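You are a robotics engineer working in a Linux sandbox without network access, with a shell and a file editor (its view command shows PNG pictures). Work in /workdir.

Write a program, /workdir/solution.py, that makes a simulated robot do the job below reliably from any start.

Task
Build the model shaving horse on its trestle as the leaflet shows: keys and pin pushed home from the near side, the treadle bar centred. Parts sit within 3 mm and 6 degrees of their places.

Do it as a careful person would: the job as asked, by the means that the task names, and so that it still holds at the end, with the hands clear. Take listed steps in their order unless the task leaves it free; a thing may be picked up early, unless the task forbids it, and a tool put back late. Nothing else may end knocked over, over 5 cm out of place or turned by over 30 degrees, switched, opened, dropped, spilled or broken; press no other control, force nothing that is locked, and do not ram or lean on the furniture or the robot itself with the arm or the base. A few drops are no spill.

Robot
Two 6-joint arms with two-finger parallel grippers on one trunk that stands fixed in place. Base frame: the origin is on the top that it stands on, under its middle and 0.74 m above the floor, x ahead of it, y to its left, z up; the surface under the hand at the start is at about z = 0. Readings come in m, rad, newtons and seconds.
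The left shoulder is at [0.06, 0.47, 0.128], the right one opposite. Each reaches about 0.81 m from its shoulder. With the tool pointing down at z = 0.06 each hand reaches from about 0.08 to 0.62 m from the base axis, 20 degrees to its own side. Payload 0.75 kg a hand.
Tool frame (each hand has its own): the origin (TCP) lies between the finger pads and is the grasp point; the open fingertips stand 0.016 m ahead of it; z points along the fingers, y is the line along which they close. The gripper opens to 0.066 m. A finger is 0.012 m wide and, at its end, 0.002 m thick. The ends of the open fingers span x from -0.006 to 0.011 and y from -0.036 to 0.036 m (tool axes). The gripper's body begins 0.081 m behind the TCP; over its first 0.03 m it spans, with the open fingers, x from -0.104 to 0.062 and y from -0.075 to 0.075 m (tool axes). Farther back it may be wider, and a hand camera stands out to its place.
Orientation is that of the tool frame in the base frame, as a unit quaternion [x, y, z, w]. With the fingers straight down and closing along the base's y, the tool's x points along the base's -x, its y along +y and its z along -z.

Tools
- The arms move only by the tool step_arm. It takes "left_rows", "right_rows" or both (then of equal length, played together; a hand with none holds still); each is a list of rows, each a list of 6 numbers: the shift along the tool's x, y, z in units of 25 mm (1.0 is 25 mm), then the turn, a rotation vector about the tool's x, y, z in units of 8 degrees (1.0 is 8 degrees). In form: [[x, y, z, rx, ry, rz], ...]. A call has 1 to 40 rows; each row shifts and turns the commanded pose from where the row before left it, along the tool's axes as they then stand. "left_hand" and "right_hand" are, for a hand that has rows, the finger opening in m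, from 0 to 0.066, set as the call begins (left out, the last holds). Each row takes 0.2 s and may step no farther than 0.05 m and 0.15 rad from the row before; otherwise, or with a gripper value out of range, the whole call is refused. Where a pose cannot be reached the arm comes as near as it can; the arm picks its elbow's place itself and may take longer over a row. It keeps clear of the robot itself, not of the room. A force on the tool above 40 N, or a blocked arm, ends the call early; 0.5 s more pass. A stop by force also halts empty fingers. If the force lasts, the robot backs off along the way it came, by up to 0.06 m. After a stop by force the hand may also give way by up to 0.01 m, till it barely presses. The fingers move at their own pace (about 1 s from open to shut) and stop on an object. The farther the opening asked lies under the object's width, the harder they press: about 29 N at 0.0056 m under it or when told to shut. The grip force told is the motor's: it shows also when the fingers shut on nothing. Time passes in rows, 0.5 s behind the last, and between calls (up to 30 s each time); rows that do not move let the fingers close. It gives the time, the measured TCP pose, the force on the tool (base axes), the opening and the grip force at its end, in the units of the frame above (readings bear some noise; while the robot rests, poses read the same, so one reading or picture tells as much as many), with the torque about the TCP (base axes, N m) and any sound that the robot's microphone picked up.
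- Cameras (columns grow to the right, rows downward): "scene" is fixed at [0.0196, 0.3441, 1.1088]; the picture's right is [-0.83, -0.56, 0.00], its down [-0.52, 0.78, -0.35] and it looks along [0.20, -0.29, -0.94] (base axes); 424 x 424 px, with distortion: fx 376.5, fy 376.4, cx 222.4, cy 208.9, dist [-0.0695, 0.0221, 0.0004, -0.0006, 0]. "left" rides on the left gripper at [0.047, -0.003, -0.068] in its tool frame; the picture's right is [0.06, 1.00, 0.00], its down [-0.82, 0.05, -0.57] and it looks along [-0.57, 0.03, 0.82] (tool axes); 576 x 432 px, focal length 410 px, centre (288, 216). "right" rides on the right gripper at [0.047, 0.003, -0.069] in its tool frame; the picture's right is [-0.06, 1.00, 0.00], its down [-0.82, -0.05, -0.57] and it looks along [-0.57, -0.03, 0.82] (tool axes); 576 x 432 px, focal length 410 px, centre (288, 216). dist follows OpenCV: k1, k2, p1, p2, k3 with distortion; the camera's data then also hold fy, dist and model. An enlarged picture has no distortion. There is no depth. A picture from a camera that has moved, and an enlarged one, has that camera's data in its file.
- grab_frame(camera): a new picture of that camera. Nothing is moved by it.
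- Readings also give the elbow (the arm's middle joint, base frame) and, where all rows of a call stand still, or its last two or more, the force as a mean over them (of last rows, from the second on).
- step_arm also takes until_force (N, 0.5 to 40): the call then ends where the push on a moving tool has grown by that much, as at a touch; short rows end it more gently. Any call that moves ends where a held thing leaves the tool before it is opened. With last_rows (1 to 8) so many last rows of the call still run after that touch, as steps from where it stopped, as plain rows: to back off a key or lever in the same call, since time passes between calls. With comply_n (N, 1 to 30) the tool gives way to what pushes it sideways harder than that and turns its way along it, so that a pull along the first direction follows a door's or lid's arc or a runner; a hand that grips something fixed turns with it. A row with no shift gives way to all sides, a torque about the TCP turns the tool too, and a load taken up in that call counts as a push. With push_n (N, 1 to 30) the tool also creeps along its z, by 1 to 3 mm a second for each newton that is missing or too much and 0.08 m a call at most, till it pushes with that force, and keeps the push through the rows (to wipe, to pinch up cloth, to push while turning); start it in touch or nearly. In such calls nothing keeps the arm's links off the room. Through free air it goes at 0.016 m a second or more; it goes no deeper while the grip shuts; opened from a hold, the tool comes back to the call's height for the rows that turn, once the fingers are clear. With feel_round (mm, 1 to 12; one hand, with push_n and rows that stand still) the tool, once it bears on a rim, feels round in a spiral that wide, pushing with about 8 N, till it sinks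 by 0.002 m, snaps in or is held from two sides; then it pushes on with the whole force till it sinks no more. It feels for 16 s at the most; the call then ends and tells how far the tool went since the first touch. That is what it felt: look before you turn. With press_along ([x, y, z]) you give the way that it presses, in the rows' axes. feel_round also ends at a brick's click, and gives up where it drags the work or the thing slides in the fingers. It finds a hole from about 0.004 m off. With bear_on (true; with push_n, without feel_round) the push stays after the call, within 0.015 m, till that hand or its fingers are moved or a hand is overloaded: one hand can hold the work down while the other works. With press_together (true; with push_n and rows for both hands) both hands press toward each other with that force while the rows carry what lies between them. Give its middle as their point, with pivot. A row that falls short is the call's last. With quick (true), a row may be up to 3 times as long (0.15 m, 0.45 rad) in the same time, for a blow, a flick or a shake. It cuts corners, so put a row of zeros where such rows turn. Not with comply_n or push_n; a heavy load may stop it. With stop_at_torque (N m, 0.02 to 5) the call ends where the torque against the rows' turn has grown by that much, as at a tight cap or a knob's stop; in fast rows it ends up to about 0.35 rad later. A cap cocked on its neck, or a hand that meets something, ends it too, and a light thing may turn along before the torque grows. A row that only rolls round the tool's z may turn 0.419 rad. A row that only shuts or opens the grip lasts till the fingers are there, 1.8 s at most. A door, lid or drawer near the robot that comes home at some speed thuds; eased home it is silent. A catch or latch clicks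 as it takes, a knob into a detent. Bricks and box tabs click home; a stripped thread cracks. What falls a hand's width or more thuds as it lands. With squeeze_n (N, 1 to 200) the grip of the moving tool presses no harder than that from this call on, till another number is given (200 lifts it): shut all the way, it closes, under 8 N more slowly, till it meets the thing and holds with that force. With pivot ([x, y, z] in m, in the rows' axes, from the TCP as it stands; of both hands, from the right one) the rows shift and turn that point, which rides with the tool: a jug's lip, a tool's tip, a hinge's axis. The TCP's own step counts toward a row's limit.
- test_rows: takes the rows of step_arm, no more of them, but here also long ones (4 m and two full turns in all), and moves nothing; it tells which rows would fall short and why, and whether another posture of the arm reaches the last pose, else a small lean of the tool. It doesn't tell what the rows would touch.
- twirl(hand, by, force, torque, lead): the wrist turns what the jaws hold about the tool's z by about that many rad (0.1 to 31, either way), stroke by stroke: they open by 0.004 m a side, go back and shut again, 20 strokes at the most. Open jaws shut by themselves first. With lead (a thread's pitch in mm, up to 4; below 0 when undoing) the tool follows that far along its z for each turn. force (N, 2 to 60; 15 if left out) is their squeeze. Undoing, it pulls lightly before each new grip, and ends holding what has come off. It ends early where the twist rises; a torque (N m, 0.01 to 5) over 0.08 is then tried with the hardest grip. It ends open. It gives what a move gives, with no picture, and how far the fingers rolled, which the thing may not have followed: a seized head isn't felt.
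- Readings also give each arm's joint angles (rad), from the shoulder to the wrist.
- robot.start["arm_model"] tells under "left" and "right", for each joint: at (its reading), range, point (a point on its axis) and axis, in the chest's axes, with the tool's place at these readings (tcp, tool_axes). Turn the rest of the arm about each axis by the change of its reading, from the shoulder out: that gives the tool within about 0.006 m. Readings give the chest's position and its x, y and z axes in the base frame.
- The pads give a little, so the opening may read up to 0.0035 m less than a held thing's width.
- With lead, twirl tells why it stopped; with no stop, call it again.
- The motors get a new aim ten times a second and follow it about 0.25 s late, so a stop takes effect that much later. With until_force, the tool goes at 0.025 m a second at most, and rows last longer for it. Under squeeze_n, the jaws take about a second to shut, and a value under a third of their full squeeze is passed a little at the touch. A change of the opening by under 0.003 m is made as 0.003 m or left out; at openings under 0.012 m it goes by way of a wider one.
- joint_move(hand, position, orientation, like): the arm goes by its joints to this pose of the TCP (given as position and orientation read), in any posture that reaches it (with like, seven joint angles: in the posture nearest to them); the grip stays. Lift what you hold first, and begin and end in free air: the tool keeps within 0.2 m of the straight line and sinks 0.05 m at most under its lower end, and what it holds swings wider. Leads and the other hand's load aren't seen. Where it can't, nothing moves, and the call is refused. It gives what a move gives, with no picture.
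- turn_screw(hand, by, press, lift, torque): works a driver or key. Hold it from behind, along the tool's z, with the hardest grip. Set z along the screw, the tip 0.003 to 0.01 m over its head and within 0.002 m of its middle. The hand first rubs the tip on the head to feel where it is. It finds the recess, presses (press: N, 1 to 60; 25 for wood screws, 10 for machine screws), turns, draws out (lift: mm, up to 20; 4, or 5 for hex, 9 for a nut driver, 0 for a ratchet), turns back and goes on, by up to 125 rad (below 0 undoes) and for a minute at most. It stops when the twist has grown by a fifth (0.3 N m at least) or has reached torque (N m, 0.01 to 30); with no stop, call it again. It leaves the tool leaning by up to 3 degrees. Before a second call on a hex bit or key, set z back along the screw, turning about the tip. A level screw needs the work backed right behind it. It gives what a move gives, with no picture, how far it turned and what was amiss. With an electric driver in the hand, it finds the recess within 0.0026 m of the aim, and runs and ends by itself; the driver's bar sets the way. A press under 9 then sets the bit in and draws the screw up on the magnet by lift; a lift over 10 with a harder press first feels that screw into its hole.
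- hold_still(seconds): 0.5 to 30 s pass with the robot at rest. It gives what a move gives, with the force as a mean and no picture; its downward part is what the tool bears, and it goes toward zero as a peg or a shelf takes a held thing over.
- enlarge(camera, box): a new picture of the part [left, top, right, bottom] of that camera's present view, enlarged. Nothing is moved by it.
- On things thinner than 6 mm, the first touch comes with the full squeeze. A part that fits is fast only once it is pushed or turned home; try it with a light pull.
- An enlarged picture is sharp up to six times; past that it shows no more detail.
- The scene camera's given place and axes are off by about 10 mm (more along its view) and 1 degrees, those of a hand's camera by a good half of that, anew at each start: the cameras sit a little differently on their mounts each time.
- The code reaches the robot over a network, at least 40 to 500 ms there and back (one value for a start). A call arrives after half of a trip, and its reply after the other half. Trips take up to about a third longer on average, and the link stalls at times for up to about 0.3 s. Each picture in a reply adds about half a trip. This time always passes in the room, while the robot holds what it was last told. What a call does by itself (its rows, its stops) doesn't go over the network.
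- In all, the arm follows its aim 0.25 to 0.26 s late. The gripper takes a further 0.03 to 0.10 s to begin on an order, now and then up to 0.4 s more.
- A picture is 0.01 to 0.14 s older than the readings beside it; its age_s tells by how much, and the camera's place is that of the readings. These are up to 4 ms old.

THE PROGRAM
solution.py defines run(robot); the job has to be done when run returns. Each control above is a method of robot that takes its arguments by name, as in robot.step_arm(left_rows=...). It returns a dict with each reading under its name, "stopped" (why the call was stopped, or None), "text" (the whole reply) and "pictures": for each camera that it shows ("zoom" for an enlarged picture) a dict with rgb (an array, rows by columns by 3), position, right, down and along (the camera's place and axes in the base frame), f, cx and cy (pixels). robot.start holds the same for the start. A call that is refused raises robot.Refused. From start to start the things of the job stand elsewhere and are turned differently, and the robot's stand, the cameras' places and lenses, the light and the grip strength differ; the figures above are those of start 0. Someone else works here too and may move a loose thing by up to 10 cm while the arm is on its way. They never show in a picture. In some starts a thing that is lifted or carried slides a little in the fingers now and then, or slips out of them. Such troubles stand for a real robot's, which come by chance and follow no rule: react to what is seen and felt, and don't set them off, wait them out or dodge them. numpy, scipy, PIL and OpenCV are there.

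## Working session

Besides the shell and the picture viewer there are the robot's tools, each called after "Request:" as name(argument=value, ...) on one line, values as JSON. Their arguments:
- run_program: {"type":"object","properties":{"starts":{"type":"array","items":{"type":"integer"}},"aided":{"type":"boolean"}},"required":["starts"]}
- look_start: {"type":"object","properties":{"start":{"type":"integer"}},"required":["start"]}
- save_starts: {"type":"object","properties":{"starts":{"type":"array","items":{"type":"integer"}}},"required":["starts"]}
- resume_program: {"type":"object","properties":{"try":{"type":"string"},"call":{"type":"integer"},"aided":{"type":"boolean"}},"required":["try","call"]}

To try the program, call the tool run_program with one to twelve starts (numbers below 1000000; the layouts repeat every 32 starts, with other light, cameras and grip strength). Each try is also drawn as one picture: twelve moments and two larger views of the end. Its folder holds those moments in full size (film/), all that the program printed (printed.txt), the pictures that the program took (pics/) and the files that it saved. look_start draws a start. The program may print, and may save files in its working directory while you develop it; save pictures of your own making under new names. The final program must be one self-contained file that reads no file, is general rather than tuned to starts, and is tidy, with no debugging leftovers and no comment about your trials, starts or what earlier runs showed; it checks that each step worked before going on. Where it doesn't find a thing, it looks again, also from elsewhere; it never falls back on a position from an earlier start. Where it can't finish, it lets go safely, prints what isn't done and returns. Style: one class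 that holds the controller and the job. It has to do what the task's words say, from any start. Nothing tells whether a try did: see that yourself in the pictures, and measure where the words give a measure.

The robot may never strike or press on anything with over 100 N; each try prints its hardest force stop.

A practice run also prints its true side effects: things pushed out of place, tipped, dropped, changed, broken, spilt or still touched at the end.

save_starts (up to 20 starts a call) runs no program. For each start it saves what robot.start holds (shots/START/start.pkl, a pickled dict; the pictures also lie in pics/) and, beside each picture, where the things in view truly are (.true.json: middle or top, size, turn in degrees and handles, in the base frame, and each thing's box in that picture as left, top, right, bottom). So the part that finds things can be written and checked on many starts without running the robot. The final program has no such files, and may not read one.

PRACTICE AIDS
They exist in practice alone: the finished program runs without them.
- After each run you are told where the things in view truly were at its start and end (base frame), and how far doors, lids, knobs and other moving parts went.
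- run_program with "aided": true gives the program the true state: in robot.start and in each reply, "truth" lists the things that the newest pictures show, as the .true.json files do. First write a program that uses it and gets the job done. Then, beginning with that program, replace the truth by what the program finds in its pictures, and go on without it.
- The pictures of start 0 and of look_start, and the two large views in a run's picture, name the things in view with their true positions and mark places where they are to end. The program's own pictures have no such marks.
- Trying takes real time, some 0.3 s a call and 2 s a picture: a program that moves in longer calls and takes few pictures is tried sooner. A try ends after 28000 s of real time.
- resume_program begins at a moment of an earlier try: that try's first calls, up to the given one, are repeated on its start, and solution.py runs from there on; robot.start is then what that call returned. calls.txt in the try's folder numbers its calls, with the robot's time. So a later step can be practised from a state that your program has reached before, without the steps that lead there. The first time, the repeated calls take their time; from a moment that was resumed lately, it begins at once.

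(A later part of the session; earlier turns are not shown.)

```bash
cd /workdir; cat src/g_survey.py; cat dev/hook.py
```

```text
    # ------------------------------------------------------------ getting to know the arms and the room

    def find_mount(self, arm, views):
        """Measure where a camera sits from the open fingers, which are all that stays put in its pictures."""
        view = changed(views[0], tone=np.mean([each.tone for each in views], 0), frame=arm.mount, blockers=[], balls=None)
        model, loose = fingers(WIDE_OPEN), lens_freedom(view, 5 * MM, 0.6 * DEG)
        tool = best_fit([view], [body(model, np.eye(4), loose)], reach=16, tries=150).frames[0]
        arm.mount = inverse(tool) @ arm.mount

    def sight_trestle(self, view, frame, tries):
        """Measure where a view's camera is with regard to the trestle, which is near a pose; tells how well."""
        loose = lens_freedom(view, 10 * MM, 2.5 * DEG)
        result = best_fit([view], [body(TRESTLE.model, frame, loose)], reach=12, tries=tries)
        seen = inverse(result.frames[0]) @ view.frame
        noise = np.diag([0.7 * MM] * 3 + [0.2 * DEG] * 3) ** 2
        return Record(view=view, camera=seen, hits=result.hits.sum(), share=result.shares[0],
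                      weights=np.linalg.cholesky(inverse(result.covariances[0] + noise)).T)

    def calibrate(self, sightings):
        """Fit both arms' small errors, and the trestle's place, to where the cameras were seen to be."""
        spreads = np.repeat([3 * MM, 1.5 * DEG, 1.5 * DEG, 1.5 * DEG, 3 * MM, 2 * DEG], 3)
        start = self.trestle.frame

        def misses(values):
            self.trestle.frame = nudged(start, np.array([*values[:2] * 0.05, 0, 0, 0, values[2] * 0.2]))
            parts = [values]
            for arm, errors in zip(self.arms, values[3:].reshape(2, -1) * spreads):
                arm.chain = changed(arm.drawn, base=nudged(arm.drawn.base, errors[:6]), offsets=errors[6:12],
                                    flange=nudged(at(x=3.3), errors[12:]))
                own = [each for each in sightings if each.view.arm is arm]
                if own:
                    cameras = tool_at(arm.chain, np.array([each.view.joints for each in own])) @ arm.mount
                    twists = twist_between(cameras, self.trestle.frame @ np.array([each.camera for each in own]))
                    parts += [each.weights @ twist for each, twist in zip(own, twists)]
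            return np.concatenate(parts)

        return misses(least_squares(misses, np.zeros(39), loss='soft_l1', f_scale=2, max_nfev=30).x)[39:]

    def find_walls(self, views):
        """Take the walls to stand where the table is last seen."""
        for view in views:
            ground = ground_points(view)
            on_table = ~grown(stuff_shares(view, view.arm.table)['table'] < 0.8, 4)
            ground = ground[grown(on_table, 4) & (np.linalg.norm(ground - view.frame[:3, 3], axis=2) < 0.65)]
            if len(ground) > 1000:
                self.walls = np.maximum(self.walls, np.percentile(ground[:, :2], 99.9, axis=0))

    def solids(self, without=()):
        """The models and poses of the things that stand about or are held."""
        loads = [(arm.load, self.tool(arm) @ arm.grip) for arm in self.arms if arm.load]
        return ([(thing.kind.model, thing.frame) for thing in self.standing(without)]
                + [(thing.kind.model, frame) for thing, frame in loads if not any(thing is each for each in without)])

    def resting_poses(self, kind, point):
        """The ways in which a thing can rest at a point, on the table or on a holder that stands there."""
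        height = 0.0
        for holder in self.standing():
            if kind.name in holder.kind.holds and np.all(np.abs(place(inverse(holder.frame), point)[:2])
                                                    < holder.kind.model.corners.max(0)[:2] + 10 * MM):
                height = holder.kind.floor
        return [shifted(rest, np.r_[point[:2], height]) for rest in kind.rests]

    def clearest(self, thing, views, frame, count):
        """The numbers of the views that show most of a thing at a pose."""
        others = self.solids([thing])
        sizes = [len(visible_edges(view, thing.kind.model, frame, others).local) for view in views]
        return [k for k in np.argsort(sizes)[::-1][:count] if sizes[k] >= 0.4 * max(sizes)]

    def identify(self, thing, views, frame):
        """Fit a thing, and the poses of it that look alike, to some views."""
        model, others = thing.kind.model, self.solids([thing])
        views = [changed(view, freedoms=[lens_freedom(view, 1 * MM, 0.15 * DEG)]) for view in views]
        best = None
        for tilt, tries in ((2 * DEG, 3), (15 * DEG, 10)):
            for alike in thing.kind.alike:
                start = frame @ alike
                loose = resting_freedom(model, start, 3 * MM, 4 * DEG, 1 * MM + 0.5 * tilt * model.radius, tilt)
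                result = best_fit(views, [body(model, start, loose)], others, 6, tries)
                if best is None or result.merit > best.merit * (1 + tilt):
                    best = result
            if best.shares[0] > 0.62 or model.radius > 0.07:
                break
        return best

    def signs(self, views, without=(), walls=None):
        limits = np.array([NEAR_RIGHT_CORNER, self.walls - 2 * MM if walls is None else walls])
        return [evidence(view, self.solids(without), limits) for view in views]

    def find_leaflet(self, views):
        frame = cover_colour(views, self.signs(views, walls=(9, 9)), LEAFLET.model, self.random)
        frame = frame if frame[0, 1] > 0 else frame @ HALF_TURN
        loose = resting_freedom(LEAFLET.model, frame, 6 * MM, 1.5 * DEG)
        self.things[1].frame = best_fit(views, [body(LEAFLET.model, frame, loose)], self.solids(), tries=6).frames[0]

    def learn_arms(self, views, close_views):
        """Calibrate both arms against the trestle, which is known only roughly; tells whether that worked."""
        ways = [self.trestle.frame @ way for way in TRESTLE.alike]
        trials = [[self.sight_trestle(view, frame, 14) for view in close_views] for frame in ways]
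        best = np.argmax([sum(each.hits * each.share ** 2 for each in trial) for trial in trials])
        self.trestle.frame, sightings = ways[best], trials[best]
        for tries in (10, 3, 0):
            sightings = [each for each in sightings if each.share > 0.7 and each.hits > 150]
            while sightings:
                misses = np.linalg.norm(self.calibrate(sightings).reshape(-1, 6), axis=1)
                if misses.max() < 5:
                    break
                del sightings[misses.argmax()]
            if tries:
                sightings = [self.sight_trestle(self.placed(view), self.trestle.frame, tries) for view in views + close_views]
        return all(sum(each.view.arm is arm for each in sightings) >= 4 for arm in self.arms)

    def find(self, thing, views):
        """Search views for a thing whose place is not known; tells whether it was found."""
        kind, guesses = thing.kind, []
        signs = self.signs(views, [thing])
        if kind is LEVER:
            guesses += [(1.0, holder.frame @ at(x, 0, 8)) for holder in self.standing() if holder.kind is BLOCK for x in (-60, 60)]
        for view, sign in zip(views, signs):
            for point in patches_of(view, sign, kind) if view.frame[2, 2] < -0.85 else ():
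                guesses += [best_outline(view, sign, kind.model, frame, kind.model.radius)
                            for frame in self.resting_poses(kind, point)]
        best, tried = 0.2, []
        for score, frame in sorted(guesses, key=lambda guess: -guess[0]):
            if score < 0.1 or len(tried) == 5 or any(gap_between(frame, other)[0] < 5 * MM for other in tried):
                continue
            tried.append(frame)
            chosen = self.clearest(thing, views, frame, 3)
            result = self.identify(thing, [views[k] for k in chosen], frame)
            merit = result.shares[0] * agreement([(views[k], signs[k]) for k in chosen], kind.model, result.frames[0])
            if merit > best:
                best, thing.frame = merit, result.frames[0]
        return best > 0.2

    def survey(self, arm, places):
        """Views straight down on some places of the table."""
        return [self.look(arm) for x, y in places if self.watch(arm, np.array([x, y, 0]), 80 * DEG, 0.42)]

    def tour(self, scatter=0.0):
        """Views of the whole table."""
        views = []
        for arm in self.arms:
            places = np.multiply(SURVEY_PLACES, [1, -arm.side]) + self.random.normal(0, scatter, (len(SURVEY_PLACES), 2))
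            views += self.survey(arm, places)
            self.park(arm)
        return views

    def explore(self):
        """Get to know the cameras, the arms, the room and the kit; tells whether the trestle was found."""
        for action, arm in itertools.product((self.renew_command, self.park), self.arms):
            action(arm)
        for attempt in range(3):
            views = self.tour(0.03 * attempt)
            for arm in self.arms:
                own = [view for view in views if view.arm is arm]
                self.find_mount(arm, own)
                arm.table = table_colour(own)
            views = [self.placed(view) for view in views]
            self.trestle.frame = cover_colour(views, self.signs(views, [self.trestle]), TRESTLE.model, self.random)
            close_views = []
            for arm in self.arms:
                for dip, distance, swing, roll, aside in TRESTLE_VIEWS:
                    point = place(self.trestle.frame, TRESTLE.model.middle) - arm.side * aside * Y
                    if self.watch(arm, point, dip * DEG, distance, [swing * DEG], roll * DEG):
                        close_views.append(self.look(arm))
                self.park(arm)
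            if self.learn_arms(views, close_views):
                views = [self.placed(view) for view in views + close_views]
                self.find_walls(views)
                self.find_leaflet(views)
                for thing in self.things[2:]:
                    self.find(thing, views)
                self.unexplored = []
                return True
        return False

    def find_trestle(self):
        """Measure anew where the trestle stands, with all that is on it; tells whether it was recognised."""
        before, riders = self.trestle.frame, [thing for thing in self.things if thing.state in ('built', 'started')]
        views = []
        for arm in self.arms:
            self.park(self.other(arm))
            if not arm.load and self.watch(arm, place(before, TRESTLE.model.middle), 60 * DEG, 0.42):
                views.append(changed(self.look(arm), freedoms=[self.arm_freedom(arm, 0.6)]))
        for attempt in range(2 * bool(views)):
            start = cover_colour(views, self.signs(views, riders), TRESTLE.model, self.random) if attempt else before
            start = start if start[:3, 0] @ before[:3, 0] > 0 else start @ HALF_TURN
            loose = resting_freedom(TRESTLE.model, start, 10 * MM, 3 * DEG)
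            bodies = [body(thing.kind.model, start @ inverse(before) @ thing.frame, loose) for thing in self.built]
            result = best_fit(views, bodies, self.solids(riders), 14, 15, 0.68)
            if result.share > 0.58:
                for thing in riders:
                    thing.frame = result.frames[0] @ inverse(before) @ thing.frame
                return True
        return False

    def nearest_arm(self, point):
        return self.arms[int(point[1] < 0)]

    def search(self, thing):
        """Look for a thing round where it was, and then all over the table; tells whether it was found."""
        last, thing.frame, thing.state = thing.frame, None, 'loose'
        if last is not None:
            arm = self.nearest_arm(last[:3, 3])
            self.park(self.other(arm))
            if self.find(thing, self.survey(arm, last[:2, 3] + [[0, 0.04], [0, -0.04]])):
                return True
            self.park(arm)
        return any(self.find(thing, self.tour(scatter)) for scatter in (0.03, 0.06))

    def inspect(self, thing):
        """Measure a loose part from close by and see which way round it is; tells whether it is still there."""
        kind = thing.kind
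        middle = place(thing.frame, kind.model.middle)
        arm = self.nearest_arm(middle)
        self.park(self.other(arm))
        if not self.watch(arm, middle, 65 * DEG, 0.2 + kind.model.radius, subject=thing):
            return True
        view = self.look(arm, middle, 1.3 * kind.model.radius + 20 * MM)
        results = sorted((self.locate(thing, view, thing.frame @ alike) for alike in kind.alike), key=lambda each: -each.merit)
        if not results[0].there:
            return False
        thing.frame = results[0].frames[0]
        if kind.mark and (kind is not KEY or results[1].merit > 0.7 * results[0].merit):
            self.read_mark(arm, thing)
        return True

    def read_mark(self, arm, thing):
        """See which way round a part is: a key by its taper, a tenon by the side on which its hole is countersunk."""
        kind, mark = thing.kind, at(*thing.kind.mark[0])
        point, axis = (thing.frame @ mark)[:3, 3], thing.frame[:3, :3] @ kind.mark[1]
        swing = np.arctan2(axis[1], axis[0]) - self.heading(arm, point)
        if not self.watch(arm, point, (30 if abs(axis[2]) < 0.7 else 70) * DEG, 0.19, [swing, swing + np.pi], subject=thing):
            return
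        view, frames = self.look(arm, point, 30 * MM), thing.frame @ np.array(kind.alike)
        results = [best_fit([view], [body(kind.model, frame, freedom(point, 3 * MM, 1.5 * DEG))], self.solids([thing]), 24, 6)
                   for frame in frames]
        best = np.argmax([result.merit for result in results])
        if kind is not KEY:
            facing = int(place(inverse(frames[0]), view.frame[:3, 3])[1] > 0)
            face = results[best].frames[0] @ mark @ at(y=-7 if best == facing else 7)
            best = facing if mouth_excess(view, face) > 1.7 * MM else 1 - facing
        thing.frame = frames[best]
"""Dev harness: logs, saves overlays and checkpoints around the real solution code."""
import sys,os,io,glob,time,pickle,traceback
import numpy as np
def install(G,opts):
    B=G['HorseBuilder']; cv2=G['cv2']; MM=.001; DEG=np.pi/180
    np.set_printoptions(precision=1,suppress=True,linewidth=200)
    S=type('S',(),dict(n=opts.get('n0',0),t0=time.time(),depth=0,log=None,truth=[],k=0,last=None,views=0))
    def P(*a):
        if S.log is None: S.log=open('log.txt','w')
        print(f'[{S.n} {time.time()-S.t0:.0f}s]'+' '*S.depth,*a,file=S.log); S.log.flush()
    class Spy:
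        def __init__(s,r): s._r=r; s.start=r.start; s.Refused=r.Refused
        def __getattr__(s,n):
            def f(**k):
                r=getattr(s._r,n)(**k); S.n+=1
                if r.get('truth'): S.truth=r['truth']
                if r.get('stopped'): P('STOP',r['stopped'])
                for l in r.get('text','').split('\n'):
                    if any(w in l for w in('reach','leant','sound','heard','microphone')): P('TEXT',l[:220])
                return r
            return f
    def overlay(view,items,others=()):
        im=view.rgb.copy()
        for i,(m,f) in enumerate(items):
            e=G['visible_edges'](view,m,f,[x for j,x in enumerate(items) if j!=i]+list(others),pitch=3)
            q=np.round(e.pixels).astype(int); im[q[:,1],q[:,0]]=(0,255,255) if i==len(items)-1 else (255,0,255)
        return im
    bf=G['best_fit']
    def best_fit(views,bodies,others=(),*a,**k):
        r=bf(views,bodies,others,*a,**k); S.last=r; S.args=(views,bodies,others); return r
    G['best_fit']=best_fit
    def shot(name):
        r=S.last; views,bodies,others=S.args; os.makedirs('ov',exist_ok=True); S.k+=1
        ims=[overlay(v,[(b.model,f) for b,f in zip(bodies,r.frames)],others) for v in r.views]
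        h=max(i.shape[0] for i in ims); ims=[np.pad(i,((0,h-i.shape[0]),(0,0),(0,0))) for i in ims]
        cv2.imwrite(f'ov/{S.k:03d}_{name}.jpg',np.concatenate(ims,1)[...,::-1],[1,92]); return f'#{S.k}'
    me=G['mouth_excess']
    def mouth(view,face):
        r=me(view,face); P(f'MOUTH {r/MM:.2f} eye {view.frame[:3,3]} face {face[:3,3]}',shot('mouth'))
        pickle.dump(dict(rgb=view.rgb,frame=view.frame,focal=view.focal,centre=view.centre,size=view.size,face=face,truth=S.truth),open(f'mouth{S.n}.pkl','wb')); return r
    G['mouth_excess']=mouth
    def fshot(s,t,vs):
        o=s.solids([t]); r=G['fit'](vs,[G['body'](t.kind.model,t.frame,G['freedom'](t.frame[:3,3],1e-5,1e-5))],o,2)
        S.last=r; S.args=(vs,[G['body'](t.kind.model,t.frame)],o); return shot('dep')+f' sh {r.share:.2f} hits {r.hits[:,0].round()}'
    def tw(a,b): t=G['twist_between'](a,b); return f'{t[:3]/MM}{t[3:]/DEG}'
    def brief(x):
        if hasattr(x,'drawn'): return x.name[0].upper()
        if hasattr(x,'state'): return f'{x.kind.name}:{x.state}'+('' if x.frame is None else f'@{x.frame[:3,3]*100}')
        if isinstance(x,(int,float,str,np.floating)): return f'{x:.4g}' if not isinstance(x,str) else x
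        return ''
    def wrap(name,after=None,enter=False):
        f=getattr(B,name)
        def g(self,*a,**k):
            if enter: P('>',name,*[b for b in map(brief,a) if b])
            pre={x.name:(self.tool(x),getattr(x,'grip',None)) for x in self.arms}
            S.depth+=enter; t=time.time()
            try: r=f(self,*a,**k)
            finally: S.depth-=enter
            m=after(self,r,pre,*a) if after else ''
            if m is not None: P('<' if enter else '-',name,r if isinstance(r,(bool,np.bool_)) else '',m,f'({time.time()-t:.0f}s)' if time.time()-t>6 else '')
            return r
        setattr(B,name,g)
    for n in('explore','search','inspect','pick','put_down','insert','release','build'): wrap(n,enter=True)
    wrap('check',lambda s,r,p,t,*a:f'{brief(t)} depth {t.depth/MM:.1f}')
    for n in('pinch','examine'): wrap(n,enter=True)
    wrap('find_trestle',lambda s,r,p:f'{shot("tre")} sh {S.last.share:.2f} {s.trestle.frame[:2,3]*100} {G["yaw_of"](s.trestle.frame)/DEG:.1f}')
    wrap('squeeze',lambda s,r,p,a:f'gap {a.gap/MM:.1f}')
    wrap('find_depth',lambda s,r,p,t,vs:f'{fshot(s,t,vs)} depth {t.depth/MM:.1f}')
    wrap('find',lambda s,r,p,t,v:brief(t))
    wrap('travel',lambda s,r,p,a,*x:None if r else brief(a))
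    wrap('watch',lambda s,r,p,a,*x:None if r else brief(a))
    wrap('look_on',lambda s,r,p,a,t,f,ps:f'eye {((s.tool(s.other(a))@s.other(a).mount)[:3,3]-f)*100}')
    wrap('learn_arms',lambda s,r,p,*a:f'{s.trestle.frame[:2,3]*100} {G["yaw_of"](s.trestle.frame)/DEG:.1f}')
    wrap('find_walls',lambda s,r,p,*a:f'{s.walls*100}')
    wrap('locate',lambda s,r,p,t,v,f:f'{shot("loc")} sh {r.share:.2f} col {r.colour:.2f} m {r.merit:.0f} d {tw(f,r.frames[0])} arm {tw(s.tool(v.arm),r.fix@s.tool(v.arm))}')
    wrap('fit_grip',lambda s,r,p,a,v,*x:None if a.grip is p[a.name][1] and S.last.share>.6 else f'sh {S.last.share:.2f} gap {a.gap*1000:.1f} {tw(p[a.name][1],a.grip)}'+shot("grip"))
    wrap('fit_load',lambda s,r,p,a,v:None if S.last.share>.72 and G['gap_between'](p[a.name][0],s.tool(a))[0]<.001 else f'sh {S.last.share:.2f} {tw(p[a.name][0],s.tool(a))}')
    wrap('fit_camera',lambda s,r,p,v,*x:f'{brief(v.arm)} {shot("cam") if S.last.share<0.6 or opts.get("all") else ""} sh {S.last.share:.2f} {tw(p[v.arm.name][0],s.tool(v.arm))}')
    wrap('fit_all',lambda s,r,p,t,vs,*a:None if t.state!='held' and r else f'{shot("all")} sh {S.last.share:.2f}/{S.last.shares[-1]:.2f} hits {S.last.hits[:,-1].round()}{S.last.hits[:,:-1].sum(1).round()} arm {tw(p[vs[0].arm.name][0],s.tool(vs[0].arm))}')
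    wrap('glide',lambda s,r,p,a,t,*x:f'{brief(a)} by {(t[:3,3]-p[a.name][0][:3,3])/MM} left {tw(s.tool(a),t)}')
    wrap('approach',lambda s,r,p,a,t,*x:f'{brief(a)} left {tw(s.tool(a),t)}')
    def prog(s,r,p,t):
        w=s.on_way(t.stroke,r[0]); K=s.trestle.frame[:3,:3].T
        return f'depth {r[0]/MM:.1f} off {K@(G["place"](t.frame,t.kind.tip)-G["place"](w,t.kind.tip))/MM} ang {K@G["twist_between"](w,t.frame)[3:]/DEG}'
    wrap('progress',prog)
    def plan(s,r,p,t,*a):
        if not np.isfinite(r.cost): return brief(t)+' NONE'
        T=t.frame@r.grip.tools[0]
        return f'{brief(t)} {brief(r.arm)} cost {r.cost:.1f} at {r.grip.tools[0][:3,3]/MM} z {T[:3,2]} w {r.grip.widths[0]/MM:.0f} '+(f'side {r.stroke.side} end {r.stroke.end/MM:.0f}' if r.stroke else 'relay')
    wrap('plan',plan); wrap('plan_onward',plan)
    fo=B.follow; S.moves=[]
    def follow(self,arm,postures,*a,**k):
        j0=arm.joints; r=fo(self,arm,postures,*a,**k)
        S.moves.append(dict(n=S.n,arm=arm.name,by=sys._getframe(1).f_code.co_name,j0=j0,j=arm.joints,aim=arm.aim,way=arm.way,cmd=arm.aim-self.lag(arm,arm.aim),slack=arm.slack,load=arm.load.kind.name if arm.load else '',depth=getattr(arm.load,'depth',0),stop=r,path=np.array(postures)[-6:]))
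        return r
    B.follow=follow
    kinds={k.name:k for k in G['KIT']}
    class Pk(pickle.Pickler):
        def persistent_id(s,o):
            if isinstance(o,G['Record']) and hasattr(o,'rests'): return o.name
    class Un(pickle.Unpickler):
        def persistent_load(s,n): return kinds[n]
    adv=B.advance
    def advance(self,number):
        step=G['LEAFLET_STEPS'][number-1]
        S.n0=S.n; self.robot.hold_still(seconds=0.5)
        if S.truth: pickle.dump(S.truth,open(f'truth{S.n}.pkl','wb'))
        Pk(open(f'state{S.n}.pkl','wb')).dump({k:v for k,v in vars(self).items() if k!='robot'}); P('=== checkpoint',S.n,step.kind.name)
        if os.path.exists('/tmp/stop') or number>opts.get('upto',99): raise KeyboardInterrupt
        return adv(self,number)
    B.advance=advance
    def run(robot):
        spy=Spy(robot); os.environ['OMP_NUM_THREADS']='1'; cv2.setNumThreads(1)
        try:
            if opts.get('state'):
                e=B.__new__(B); vars(e).update(Un(open(opts['state'],'rb')).load()); e.robot=spy
                pics=Un(open(os.path.dirname(opts['state'])+'/start.pkl','rb')).load(); spy.start=pics
                pickle.dump(pics,open('start.pkl','wb'))
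                B.explore=lambda s:True
                for t in e.things: t.pinches=getattr(t,'pinches',0)
                for a in e.arms: a.slack=getattr(a,'slack',np.zeros((2,6)))
                if 'built' in vars(e):
                    old=vars(e).pop('built'); e.trestle.state='built'; e.parts=old+[None]*(13-len(old))
                    for t in old[1:]: t.stroke=G['Record'](side=1,home=0,end=0.0); t.depth=0.0
                for t,st in zip(e.parts[1:],G['LEAFLET_STEPS']):
                    if t is not None and getattr(t,'stroke',None): t.stroke.step=st
            else:
                pickle.dump(robot.start,open('start.pkl','wb')); e=B(spy)
            if 'main' in opts: opts['main'](e,P,S)
            else: e.run()
        except KeyboardInterrupt: P('stopped')
        except Exception: P(traceback.format_exc()); print('CRASH')
        P('END'); pickle.dump(S.moves,open('moves.pkl','wb'))
    G['run']=run; G['Un']=Un; S.G=G
```

```bash
cd /workdir; cat src/c_vision.py; cat lg tr ov mk.sh
```

```text
# ---------------------------------------------------------------- pictures

def lens_of(picture):
    return dict(focal=picture['f'], centre=np.array([picture['cx'], picture['cy']]) - 0.5,
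                size=np.array(np.shape(picture['rgb'])[1::-1]))


def make_view(picture):
    """A hand camera's picture, with the camera's pose as given."""
    rgb = np.asarray(picture['rgb'])
    axes = Rotation.from_matrix(np.c_[picture['right'], picture['down'], picture['along']]).as_matrix()
    return Record(rgb=rgb, tone=cv2.GaussianBlur(np.sqrt(rgb.astype(np.float32) + 8), (0, 0), 0.7), **lens_of(picture),
                  frame=pose(picture['position'], axes), blockers=[], balls=None, freedoms=())


def project(view, points):
    """Pixels and depths of points."""
    local = (points - view.frame[:3, 3]) @ view.frame[:3, :3]
    depth = np.maximum(local[..., 2], 0.005)
    return local[..., :2] / depth[..., None] * view.focal + view.centre, depth


def point_at(view, pixels, height):
    """Where the rays of pixels meet the level plane at a height."""
    rays = (pixels - view.centre) / view.focal @ view.frame[:3, :2].T + view.frame[:3, 2]
    return view.frame[:3, 3] + rays * (height - view.frame[2, 3]) / np.minimum(rays[..., 2:], -0.05)


def in_picture(view, pixels, margin=3):
    return np.all((pixels >= margin) & (pixels < view.size - 1 - margin), axis=-1)


def lookup(image, pixels):
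    pixels = pixels.astype(np.float32)
    return cv2.remap(image, pixels[..., 0], pixels[..., 1], cv2.INTER_LINEAR, borderMode=cv2.BORDER_REPLICATE)


def in_sight(eye, points, centres, radii):
    """Which points no ball hides from the eye."""
    lengths = np.linalg.norm(points - eye, axis=1)[:, None]
    along = unit(points - eye) @ (centres - eye).T
    nearest = np.clip(along, 0, lengths)
    return np.all(np.sum((centres - eye) ** 2, 1) - 2 * along * nearest + nearest ** 2 > radii ** 2, 1)


def visible_edges(view, model, frame, others=(), pitch=4.0):
    """Samples of the edges that a model shows in a view, with their normals in the picture."""
    eye = view.frame[:3, 3]
    sight = place(inverse(frame), eye) - model.points
    facing = np.einsum('nkj,nj->nk', model.normals, sight) > 0
    outline = facing[:, 0] != facing[:, 1]
    density = np.linalg.norm(np.cross(model.tangents, sight), axis=1) / np.sum(sight ** 2, 1)
    index = np.flatnonzero((outline | (facing.all(1) & model.sharp))
                           & (model.rank < density * view.focal * model.spacing / pitch))
    points = place(frame, model.points[index])
    pixels, depth = project(view, points)
    keep = in_picture(view, pixels) & (depth > 0.03)
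    for other, other_frame in [(model, frame), *others, *view.blockers]:
        keep[keep] = thickness(other, other_frame, eye, points[keep]) < 0.3 * MM
    if view.balls:
        keep[keep] = in_sight(eye, points[keep], *view.balls)
    index, points, pixels = index[keep], points[keep], pixels[keep]
    along = unit(project(view, points + model.tangents[index] @ frame[:3, :3].T * 0.1 * MM)[0] - pixels)
    return Record(local=model.points[index], pixels=pixels, across=np.c_[-along[:, 1], along[:, 0]],
                  weight=np.where(outline[index], 1.0, 0.5))


def edge_peaks(view, edges, reach, count=4):
    """Offsets and strengths of the strongest picture edges across each sample."""
    steps = np.arange(-reach - 2, reach + 3)
    line = edges.pixels[:, None] + edges.across[:, None] * steps[:, None]
    along = edges.across[:, None, ::-1] * [1.5, -1.5]
    profile = sum(lookup(view.tone, line + side * along) for side in (-1, 0, 1)) / 3
    slope = np.linalg.norm(profile[:, 2:] - profile[:, :-2], axis=2)
    before, here, after = slope[:, :-2], slope[:, 1:-1], slope[:, 2:]
    strength = np.where((here >= before) & (here > after), here, 0)
    offset = steps[2:-2] + np.clip(0.5 * (before - after) / np.minimum(before - 2 * here + after, -1e-6), -0.5, 0.5)
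    best = np.argsort(-strength, 1)[:, :count]
    strength = np.maximum(np.take_along_axis(strength, best, 1) - 0.12, 0)
    return np.take_along_axis(offset, best, 1), strength ** 2 / (strength ** 2 + 0.35 ** 2)


def mouth_excess(view, face):
    """By how much, in width and height together, a key hole's mouth in the middle of a face is larger than the hole."""
    excess = 0.0
    for across, along, size in ((X, Z, KEY_HOLE[0]), (Z, X, KEY_HOLE[1])):
        steps = np.arange(-size / 2 - 2.6, size / 2 + 2.6, 0.1)
        points = (steps[:, None, None] * across + np.linspace(-3, 3, 40)[:, None] * along) * MM
        profile = lookup(view.tone, project(view, place(face, points))[0]).mean(1)
        slope = np.linalg.norm(profile[4:] - profile[:-4], axis=1)
        edges = steps[3:-3][(slope[1:-1] > 0.25) & (slope[1:-1] >= np.maximum(slope[:-2], slope[2:]))]
        excess += edges.max(initial=size / 2) - edges.min(initial=-size / 2) - size
    return excess * MM


def edge_shifts(view, frame, edges):
    """Where samples are, how far each has moved across its edge, and how a shift moves it further."""
    points = place(frame, edges.local)
    pixels, depth = project(view, points)
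    slant = np.sum(edges.across * (pixels - view.centre), 1) / view.focal
    pull = np.c_[edges.across, -slant] @ view.frame[:3, :3].T * (view.focal / depth)[:, None]
    return points, np.sum((pixels - edges.pixels) * edges.across, 1), pull


def freedom(centre, shift, angle, axes=np.eye(3)):
    """A way in which poses may be off: spreads of shifts along, and of turns about, axes through a centre."""
    return Record(centre=np.array(centre), basis=block_diag(axes * shift, axes * angle))


def moved(frame, freedom, amounts):
    """A pose moved within a freedom by so many of its spreads."""
    twist = freedom.basis @ amounts
    return pose(freedom.centre + twist[:3], turn(twist[3:])) @ shifted(frame, -freedom.centre)


def body(model, frame, *freedoms):
    return Record(model=model, frame=frame, freedoms=freedoms)


def changed(record, **fields):
    return Record(**{**vars(record), **fields})


def fit(views, bodies, others=(), reach=10, start=None):
    """Move bodies and cameras, within their freedoms, till the bodies' edges lie on the pictures' edges.

    Gives the bodies' poses, the moved views, each freedom's covariance, and for each view and body
    how many edge samples are in sight and how many of them found an edge.
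    """
    freedoms = list({id(each): each for item in [*views, *bodies] for each in item.freedoms}.values())
    slots = {id(each): slice(6 * k, 6 * k + 6) for k, each in enumerate(freedoms)}
    amounts, spread = np.zeros(6 * len(freedoms)) if start is None else start, reach / 2

    def now(item):
        frame = item.frame
        for each in reversed(item.freedoms):
            frame = moved(frame, each, amounts[slots[id(each)]])
        return frame

    while True:
        last, pairs = spread < 1.0, []
        hits, totals = np.zeros((2, len(views), len(bodies)))
        solids = [(item.model, now(item)) for item in bodies]
        for (v, view), k in itertools.product(enumerate(views), range(len(bodies))):
            view = changed(view, frame=now(view))
            edges = visible_edges(view, *solids[k], [*others, *solids[:k], *solids[k + 1:]])
            if len(edges.local):
                pairs.append((v, k, edges) + edge_peaks(view, edges, int(2 * spread) + 2))
        for _ in range(5):
            information, push = np.eye(len(amounts)), -amounts
            cameras, frames = [changed(view, frame=now(view)) for view in views], [now(item) for item in bodies]
            for v, k, edges, offsets, strengths in pairs:
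                points, shifts, pull = edge_shifts(cameras[v], frames[k], edges)
                rows = np.zeros((len(points), len(amounts)))
                for sign, item in ((1, bodies[k]), (-1, views[v])):
                    for each in item.freedoms:
                        rows[:, slots[id(each)]] += sign * np.c_[pull, np.cross(points - each.centre, pull)] @ each.basis
                misses = offsets - shifts[:, None]
                likely = strengths * np.exp(-0.5 * (misses / spread) ** 2)
                likely *= edges.weight[:, None] / (likely.sum(1, keepdims=True) + 0.25) * 0.3 / spread ** 2
                information += rows.T @ (rows * likely.sum(1)[:, None])
                push = push + rows.T @ np.sum(likely * misses, 1)
                hits[v, k] = edges.weight @ np.max(strengths * np.exp(-0.5 * (misses / 1.2) ** 2), 1)
                totals[v, k] = edges.weight.sum()
            amounts = amounts + np.linalg.solve(information, push)
            spread = max(0.8, spread * 0.87)
        if last:
            covariance = inverse(information)
            share = hits.sum() / max(totals.sum(), 5)
            return Record(frames=[now(item) for item in bodies], views=[changed(view, frame=now(view)) for view in views],
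                          covariances=[each.basis @ covariance[slots[id(each)], slots[id(each)]] @ each.basis.T
                                       for each in freedoms],
                          amounts=amounts, hits=hits, shares=hits.sum(0) / np.maximum(totals.sum(0), 5), share=share,
                          merit=hits.sum() * share - 0.25 * amounts @ amounts)


def best_fit(views, bodies, others=(), reach=10, tries=1, enough=1.0):
    """The best of several fits that begin at poses strewn within the freedoms, or the first that is good enough."""
    random, best = np.random.default_rng(1), fit(views, bodies, others, reach)
    for attempt in range(1, tries):
        if best.share >= enough:
            break
        start = best.amounts * (attempt % 2) + random.uniform(0.2, 1.2) * random.normal(size=len(best.amounts))
        best = max(best, fit(views, bodies, others, reach, start), key=lambda result: result.merit)
    return best
#!/bin/bash
# lg run from to [pattern]
awk -v a=$2 -v b=$3 '{n=substr($1,2)+0; if(n>=a&&n<=b)print}' /workdir/runs/$1*/log.txt | grep -E "${4:-.}" | sed -E 's/^\[([0-9]+) [0-9]+s\] */\1 /; s/ True//; s/ +/ /g; s/\[ /[/g; s/ \]/]/g; s/- //; s/progress //; s/fit_all/A/; s/hits //' | cut -c1-${W:-130}
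#!/usr/bin/env python3
import sys,glob,pickle,numpy as np
np.set_printoptions(precision=1,suppress=True)
fs=sorted(glob.glob(f'/workdir/runs/{sys.argv[1]}*/truth*.pkl'),key=lambda f:int(f.split('truth')[-1][:-4]))
for f in fs:
    n=int(f.split('truth')[-1][:-4])
    if len(sys.argv)>2 and not int(sys.argv[2])<=n<=int(sys.argv[3]): continue
    d=pickle.load(open(f,'rb')); d=d['things'] if isinstance(d,dict) else d
    T=[t for t in d if t['name']=='model trestle']
    if not T: continue
    c=np.array(T[0]['centre']); a=np.radians(T[0]['yaw']); R=np.array([[np.cos(a),np.sin(a),0],[-np.sin(a),np.cos(a),0],[0,0,1]]); c[2]=0
    out=[]
    for t in d:
        p=R@(np.array(t['centre'])-c)*1000
        if t is not T[0] and abs(p[0])<200 and abs(p[1])<70: out.append(f"{t['name'].split()[-1]}{p.round()}{(t['yaw']-T[0]['yaw']+180)%360-180:.0f}/{t['tilt']}".replace('. ',' ').replace('.]',']').replace('  ',' '))
    print(n,c[:2]*1000,T[0]['yaw'],*out)
#!/bin/bash
# ov run cols n1 n2 ... -> /tmp/m.png
cd /workdir; python3 - "$@" <<'P'
import sys,glob,cv2,numpy as np
run,cols=sys.argv[1],int(sys.argv[2]); ims=[]
for n in sys.argv[3:]:
    side=n[-1] if n[-1] in 'ab' else ''; n=n.rstrip('ab')
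    i=cv2.imread(glob.glob(f'runs/{run}*/ov/{int(n):03d}_*')[0])
    if side: i=i[:,:576] if side=='a' else i[:,576:]
    i=np.ascontiguousarray(i); cv2.putText(i,n,(3,16),0,0.55,(0,255,255),2); ims.append(i)
w=max(i.shape[1] for i in ims); h=max(i.shape[0] for i in ims)
W=np.zeros((h*((len(ims)+cols-1)//cols),w*cols,3),np.uint8)
for k,i in enumerate(ims): W[k//cols*h:k//cols*h+i.shape[0],k%cols*w:k%cols*w+i.shape[1]]=i
cv2.imwrite('/tmp/m.png',W)
P
#!/bin/bash
# mk.sh            -> final solution.py;  mk.sh "opts" -> dev build with hooks
cd /workdir; cat src/*.py > solution.py
if [ $# -gt 0 ]; then printf '\nimport sys; sys.path.insert(0,"/workdir/dev"); import hook; hook.install(globals(),dict(%s))\n' "$1" >> solution.py; fi
timeout 100 python3 -c "exec(open('solution.py').read())"
```

```bash
cd /workdir; ./tr 032_start96 | tail -32; grep -n "=== checkpoint" runs/032_start96/log.txt | awk '{print $1,$2,$5,$6,$7}' | tr '\n' ';'
```

```text
56 [340.  33.] -94.0
113 [340.  33.] -94.0 riser[-154  0 136]0/0
196 [340.  33.] -94.0 riser[-154  0 136]0/0 riser[-95  0 136]0/0
219 [340.  33.] -94.0 riser[-154  0 136]0/0 riser[-95  0 136]0/0
279 [340.  33.] -94.0 riser[-154  0 136]0/1 riser[-94  0 136]0/1 bridge[-69  0 146]0/3
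313 [340.  33.] -94.0 riser[-153  0 137]0/3 riser[-93  0 137]0/3 bridge[-67  1 146]0/3
344 [340.  33.] -94.0 riser[-153  0 137]0/3 riser[-93  0 137]0/3 bridge[-67  1 146]0/3
443 [340.  33.] -94.0 riser[-154  1 136]0/0 riser[-95  0 136]0/0 bridge[-70  0 147]0/0 key[-154  0 162]0/5
460 [340.  33.] -94.0 riser[-154  0 136]0/0 riser[-95  0 136]0/0 bridge[-70  1 147]0/0 key[-155  2 162]1/5
464 [340.  33.] -94.0 riser[-154  0 136]0/0 riser[-95  0 136]0/0 bridge[-70  1 147]0/0 key[-155  2 162]1/5
522 [340.  33.] -94.0 riser[-154  0 136]0/0 riser[-95  0 136]0/0 bridge[-70  1 147]0/0 key[-155  2 162]1/5
532 [340.  33.] -94.0 riser[-154  0 136]0/0 riser[-95  0 136]0/0 bridge[-70  1 147]0/0 key[-155  2 162]1/5
589 [340.  33.] -94.0 riser[-154  0 136]0/0 riser[-95  0 136]0/0 bridge[-70  1 147]0/0 key[-155  2 162]1/5
656 [340.  33.] -94.0 riser[-155  0 136]0/0 riser[-95  0 136]0/0 bridge[-70  1 147]0/0 key[-95 -2 162]-1/5 key[-154  1 162]1/5
671 [340.  33.] -94.0 riser[-155  0 136]1/0 riser[-95  0 136]0/0 bridge[-70  1 147]1/0 key[-95  1 162]1/5 key[-155  1 162]1/5
1120 [341.  33.] -94.0 riser[-153  -1 137]0/3 riser[-93 -1 137]0/3 bridge[-68 -1 146]0/4 lever[-34 -0 116]0/0 key[-92 -4 163]0/7 key[-148 -32 167]8/5
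1177 [341.  33.] -94.0 riser[-154  -1 136]1/0 riser[-94 -1 136]0/1 bridge[-69  0 147]1/1 lever[-34 -0 116]0/1 pin[-34 -28 145]0/88 key[-94 -5 162]0/5
1230 [341.  32.] -94.0 riser[-154  0 136]1/0 riser[-94  0 136]0/0 bridge[-69  0 147]1/1 lever[-35  1 116]0/1 pin[-35 -2 146]0/90 key[-94 -5 162]1/5
1369 [341.  32.] -94.0 riser[-154  0 136]0/0 riser[-94  0 136]0/0 bridge[-70  1 147]1/2 lever[-35  1 116]0/1 pin[-35 -2 146]1/90 key[-95 -4 162]1/5
1505 [341.  32.] -94.0 riser[-154  0 136]1/0 riser[-95  0 136]0/0 bridge[-69  1 147]0/2 lever[-35  1 116]0/1 pin[-35 -2 146]1/90 key[-95 -4 162]1/5
1633 [341.  32.] -94.0 riser[-155  0 136]1/0 riser[-95  0 136]0/0 bridge[-70  1 147]1/2 lever[-35  1 116]0/1 pin[-35 -2 146]1/90 key[-95 -4 162]1/5
1887 [341.  32.] -94.0 riser[-155  0 136]1/0 riser[-95  0 136]0/0 bridge[-70  1 147]1/2 lever[-35  1 116]0/1 pin[-35 -2 146]1/90 key[-95 -5 162]1/5
2034 [341.  32.] -94.0 riser[-154  0 136]1/0 riser[-95  0 136]1/0 bridge[-70  0 147]1/2 lever[-35  1 116]0/1 pin[-35 -2 146]1/90 key[-95 -5 162]1/5
2108 [341.  32.] -94.0 riser[-154  0 136]1/0 riser[-95  0 136]1/0 bridge[-70  0 147]1/2 lever[-35  1 116]0/1 pin[-35 -2 146]1/90 key[-95 -5 162]1/5
2194 [341.  32.] -94.0 riser[-154  0 136]1/0 riser[-95  0 136]1/0 bridge[-70  0 147]1/2 lever[-35  1 116]0/1 pin[-35 -2 146]1/90 key[-95 -5 162]1/5
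2226 [341.  32.] -94.0 riser[-154  0 136]1/0 riser[-95  0 136]1/0 bridge[-70  0 147]1/2 lever[-35  1 116]0/1 pin[-35 -2 146]1/90 key[-95 -5 162]1/5
2256 [341.  32.] -94.0 riser[-154  0 136]1/0 riser[-95  0 136]1/0 bridge[-70  0 147]1/2 lever[-35  1 116]0/1 pin[-35 -2 146]1/90 key[-95 -5 162]1/5
2409 [340.  32.] -94.0 riser[-154  -1 136]1/0 riser[-95 -1 136]1/0 bridge[-70  0 147]1/2 lever[-34 -0 116]0/1 pin[-35 -3 146]1/90 key[-95 -4 162]2/5
2480 [340.  32.] -94.0 riser[-154  -1 136]1/0 riser[-95 -1 136]1/0 bridge[-70  0 147]1/2 lever[-34 -0 116]1/1 pin[-35 -3 146]1/90 key[-95 -4 162]2/5
20:[56 212s] 56 riser ;78:[113 283s] 113 riser ;150:[196 374s] 196 bridge ;169:[219 408s] 219 bridge ;224:[279 472s] 279 bridge ;264:[313 513s] 313 key ;292:[344 546s] 344 key ;384:[443 659s] 443 key ;399:[460 676s] 460 key ;406:[464 681s] 464 key ;418:[522 771s] 522 key ;428:[532 792s] 532 key ;458:[589 869s] 589 key ;524:[656 934s] 656 key ;538:[671 944s] 671 lever ;875:[1120 1379s] 1120 pin ;933:[1177 1436s] 1177 pin ;998:[1230 1503s] 1230 treadle bar;1112:[1369 1687s] 1369 treadle bar;1215:[1505 1858s] 1505 treadle bar;1315:[1633 2026s] 1633 treadle bar;1530:[1887 2310s] 1887 treadle bar;1663:[2034 2505s] 2034 treadle bar;1727:[2108 2613s] 2108 treadle bar;1812:[2194 2732s] 2194 treadle bar;1832:[2226 2767s] 2226 treadle bar;1851:[2256 2799s] 2256 treadle bar;1975:[2409 3012s] 2409 treadle bar;2035:[2480 3130s] 2480 treadle bar;
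```

```bash
cd /workdir; ./lg 032_start96 671 1120 | grep -v -E "build|approach|fit_grip|fit_load| A #" | cut -c1-100 | awk 'NR<=100'
```

```text
671 === checkpoint 671 lever
671 > inspect lever:loose@[51.5 34.3 0.8]
674 locate #117 sh 0.84 col 0.94 m 111 d [-0.3 0.2 0.][0. 0. 0.2] arm [0.3 -0.2 -0.5][-0.1 -0.1 -0.]
674 locate #118 sh 0.80 col 0.94 m 94 d [-0.4 0.2 0.][0. 0.1 0.1] arm [0.2 -0.1 -0.9][-0.2 -0.3 -0.]
676 MOUTH 4.20 eye [0.3 0.3 0.3] face [0.5 0.3 0.2] #119
676 < inspect 
676 plan lever:loose@[51.5 34.3 0.8] L cost 0.8 at [0. 0. 172.] z [0. -0.4 -0.9] w 14 side 1 end 0 
676 > pick L lever:loose@[51.5 34.3 0.8]
679 locate #120 sh 0.91 col -0.00 m 79 d [-0.1 0.5 0.][0.1 -0. -0.7] arm [0.1 -0.3 -1.6][-0.3 -0. 0.
684 glide L by [0.9 -7.1 -17.3] left [-0.2 -1.6 -0.5][-0.1 0. -0.1] 
685 locate #121 sh 0.79 col -0.00 m 102 d [0. -0.5 -0.][-0.2 0. -0.1] arm [-0. 0.2 0.4][0.7 -0. 0.] 
691 squeeze gap 12.9 
692 glide L by [0. 0. 40.] left [1.1 -0.7 0.1][-0.4 -0. 0.2] 
693 < pick (9s)
695 look_on eye [-11.7 -6.7 10.7] (8s)
696 fit_camera R sh 0.65 [-1.3 0.2 -0.9][0.5 -0.1 -0.] 
697 > insert L
699 fit_camera L sh 0.84 [-2.3 -0.4 -1.2][0.1 -0.5 -0.8] 
699 depth 156.7 off [-4.5 5.1 0.] ang [0.4 0.4 -0.4] 
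707 depth 141.0 off [1.2 0.9 0.] ang [0.3 -0.1 -0.2] 
711 depth 140.7 off [-0.2 0.3 0.] ang [-0.1 0.1 -0.2] 
712 glide L by [0. 0. -9.7] left [0.5 -0.3 0.5][-0.1 0.1 0.2] 
714 depth 130.7 off [-0.6 0.7 0.] ang [-0.1 0.2 -0.2] 
715 glide L by [-1. -0. -30.] left [-0.3 -0.4 0.1][0.4 0.1 -0.1] 
717 depth 98.5 off [-0.1 1.4 0.] ang [0.3 -0.1 0.4] 
727 depth 91.7 off [-0.3 0.1 0.] ang [-0. 0.1 0.] 
728 glide L by [0. 0. -10.1] left [0.6 -0.1 -4.8][0.5 0.5 -0.1] 
730 depth 87.3 off [1.5 0. 0.] ang [0.1 -0.1 -0.] 
738 depth 90.4 off [-0.7 1.4 0.] ang [0.4 -0.2 -0.4] 
742 depth 91.6 off [-0.4 0.9 0.] ang [0.4 0.1 0.1] 
746 depth 90.8 off [0.1 0.2 0.] ang [-0.3 0. 0.3] 
747 glide L by [0. 0. -9.2] left [1.3 -1.4 -5.3][0.5 0.5 0.1] 
749 depth 87.1 off [-0.1 0.3 0.] ang [0.1 -0.2 0.3] 
757 depth 91.6 off [2.4 -0. 0.] ang [-0. -0.7 -0.1] 
763 depth 91.1 off [0.5 1.3 0.] ang [0.5 -0.3 0.] 
769 depth 90.3 off [0. 0.6 0.] ang [0.1 0. 0.2] 
770 glide L by [0. 0. -8.7] left [0.5 0.1 -4.5][0.4 0.4 -0.1] 
772 depth 87.4 off [1.3 0.3 0.] ang [0.2 -0.1 0.2] 
784 depth 93.0 off [2.7 1.2 0.] ang [0.5 -0.9 -0.2] 
794 depth 93.8 off [1.9 1.8 0.] ang [0.3 -0.2 -0.1] 
810 depth 95.0 off [1.3 0.4 0.] ang [-0.1 -0. 0.] 
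828 depth 95.8 off [1.4 1.3 0.] ang [0.2 0.1 -0.] 
846 depth 96.7 off [1.7 3.2 0.] ang [0.8 -0.2 -0.6] 
864 depth 98.5 off [0.1 3.3 0.] ang [1.4 0.3 -0.9] 
882 depth 97.8 off [1.4 3.5 0.] ang [1.2 0.3 0.] 
900 depth 96.9 off [2.1 3.7 0.] ang [1.2 0.1 0.1] 
918 depth 94.5 off [1. 2.2 0.] ang [-0.7 -0.4 0.6] 
936 depth 99.0 off [2.7 3.7 0.] ang [0.9 -0.5 0.2] 
954 depth 94.4 off [0.7 3.2 0.] ang [0.5 -0.5 0.2] 
972 depth 97.9 off [-8.5 2.7 0.] ang [0.6 2.7 -0.1] 
990 depth 93.5 off [1.6 2.6 0.] ang [0.1 0.7 0.7] 
1000 depth 94.3 off [2.7 2.8 0.] ang [0.3 -0.6 -0.2] 
1018 depth 93.7 off [2.7 2.8 0.] ang [0.7 -0.7 0.1] 
1036 depth 94.8 off [1.2 2.2 0.] ang [0.3 -0.2 0.1] 
1054 depth 93.4 off [2.4 2.6 0.] ang [0.5 -0.2 0.1] 
1064 depth 93.7 off [1.5 1.5 0.] ang [0.3 -0.5 -0.2] 
1082 depth 93.4 off [2. 1.5 0.] ang [0.1 -0.2 0.1] 
1092 depth 93.2 off [0.5 -1. 0.] ang [-0.4 0.3 0.3] 
1093 glide L by [0. 0. -11.6] left [0.4 0.8 -2.8][0.5 0.3 -0.] 
1095 depth 84.5 off [2.1 0.2 0.] ang [0. -0.3 0.] 
1096 glide L by [0.1 1.2 -15.] left [0.6 0.4 0.6][0.2 0.1 0.3] 
1098 depth 69.0 off [1.1 0. 0.] ang [0.1 -0.4 0.] 
1099 glide L by [0.2 -0.1 -15.] left [-1. 0.4 0.5][-0.1 -0.2 -0.1] 
1101 depth 53.3 off [-0.1 0.5 0.] ang [0. 0.2 0.2] 
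1102 glide L by [-0.3 0.5 -15.] left [-0.3 -1.2 -1.4][0.2 0. -0.3] 
1104 depth 39.4 off [-1.4 1.4 0.] ang [0.2 -0.2 0.3] 
1105 glide L by [-1. -1.9 -15.] left [-1. 0.3 0.9][0.1 0.1 -0.2] 
1107 depth 22.9 off [1.7 -0.1 0.] ang [-0.3 -0.5 0.2] 
1108 glide L by [-0.8 0.1 -15.] left [0.1 0.5 0.4][-0.2 0.2 -0.1] 
1110 depth 6.5 off [-1.3 0.7 0.] ang [0.2 0.4 -0.1] 
1111 glide L by [-0. -0.2 -15.] left [-1.3 1.9 -6.7][1.2 -0.3 -0.5] 
1113 depth -0.2 off [1.2 -0.1 0.] ang [-0.5 0.5 0.3] 
1113 < insert (399s)
1113 depth -0.2 off [1.2 -0.1 0.] ang [-0.5 0.5 0.3] 
1113 > release L started
1117 glide L by [1.3 21.2 33.9] left [-0.7 -0.4 -2.8][-0.1 0.7 0.] 
1117 < release 
1119 find_depth #171 sh 0.68 [74. 72.] depth -0.5 
1119 depth -0.5 off [0.3 -0.4 0.] ang [-0.1 -0.8 0.2] 
1119 check lever:built@[34. 6.5 1.8] depth -0.5 
1120 === checkpoint 1120 pin
1120 > inspect pin:loose@[19.2 -22.7 1.8]
```

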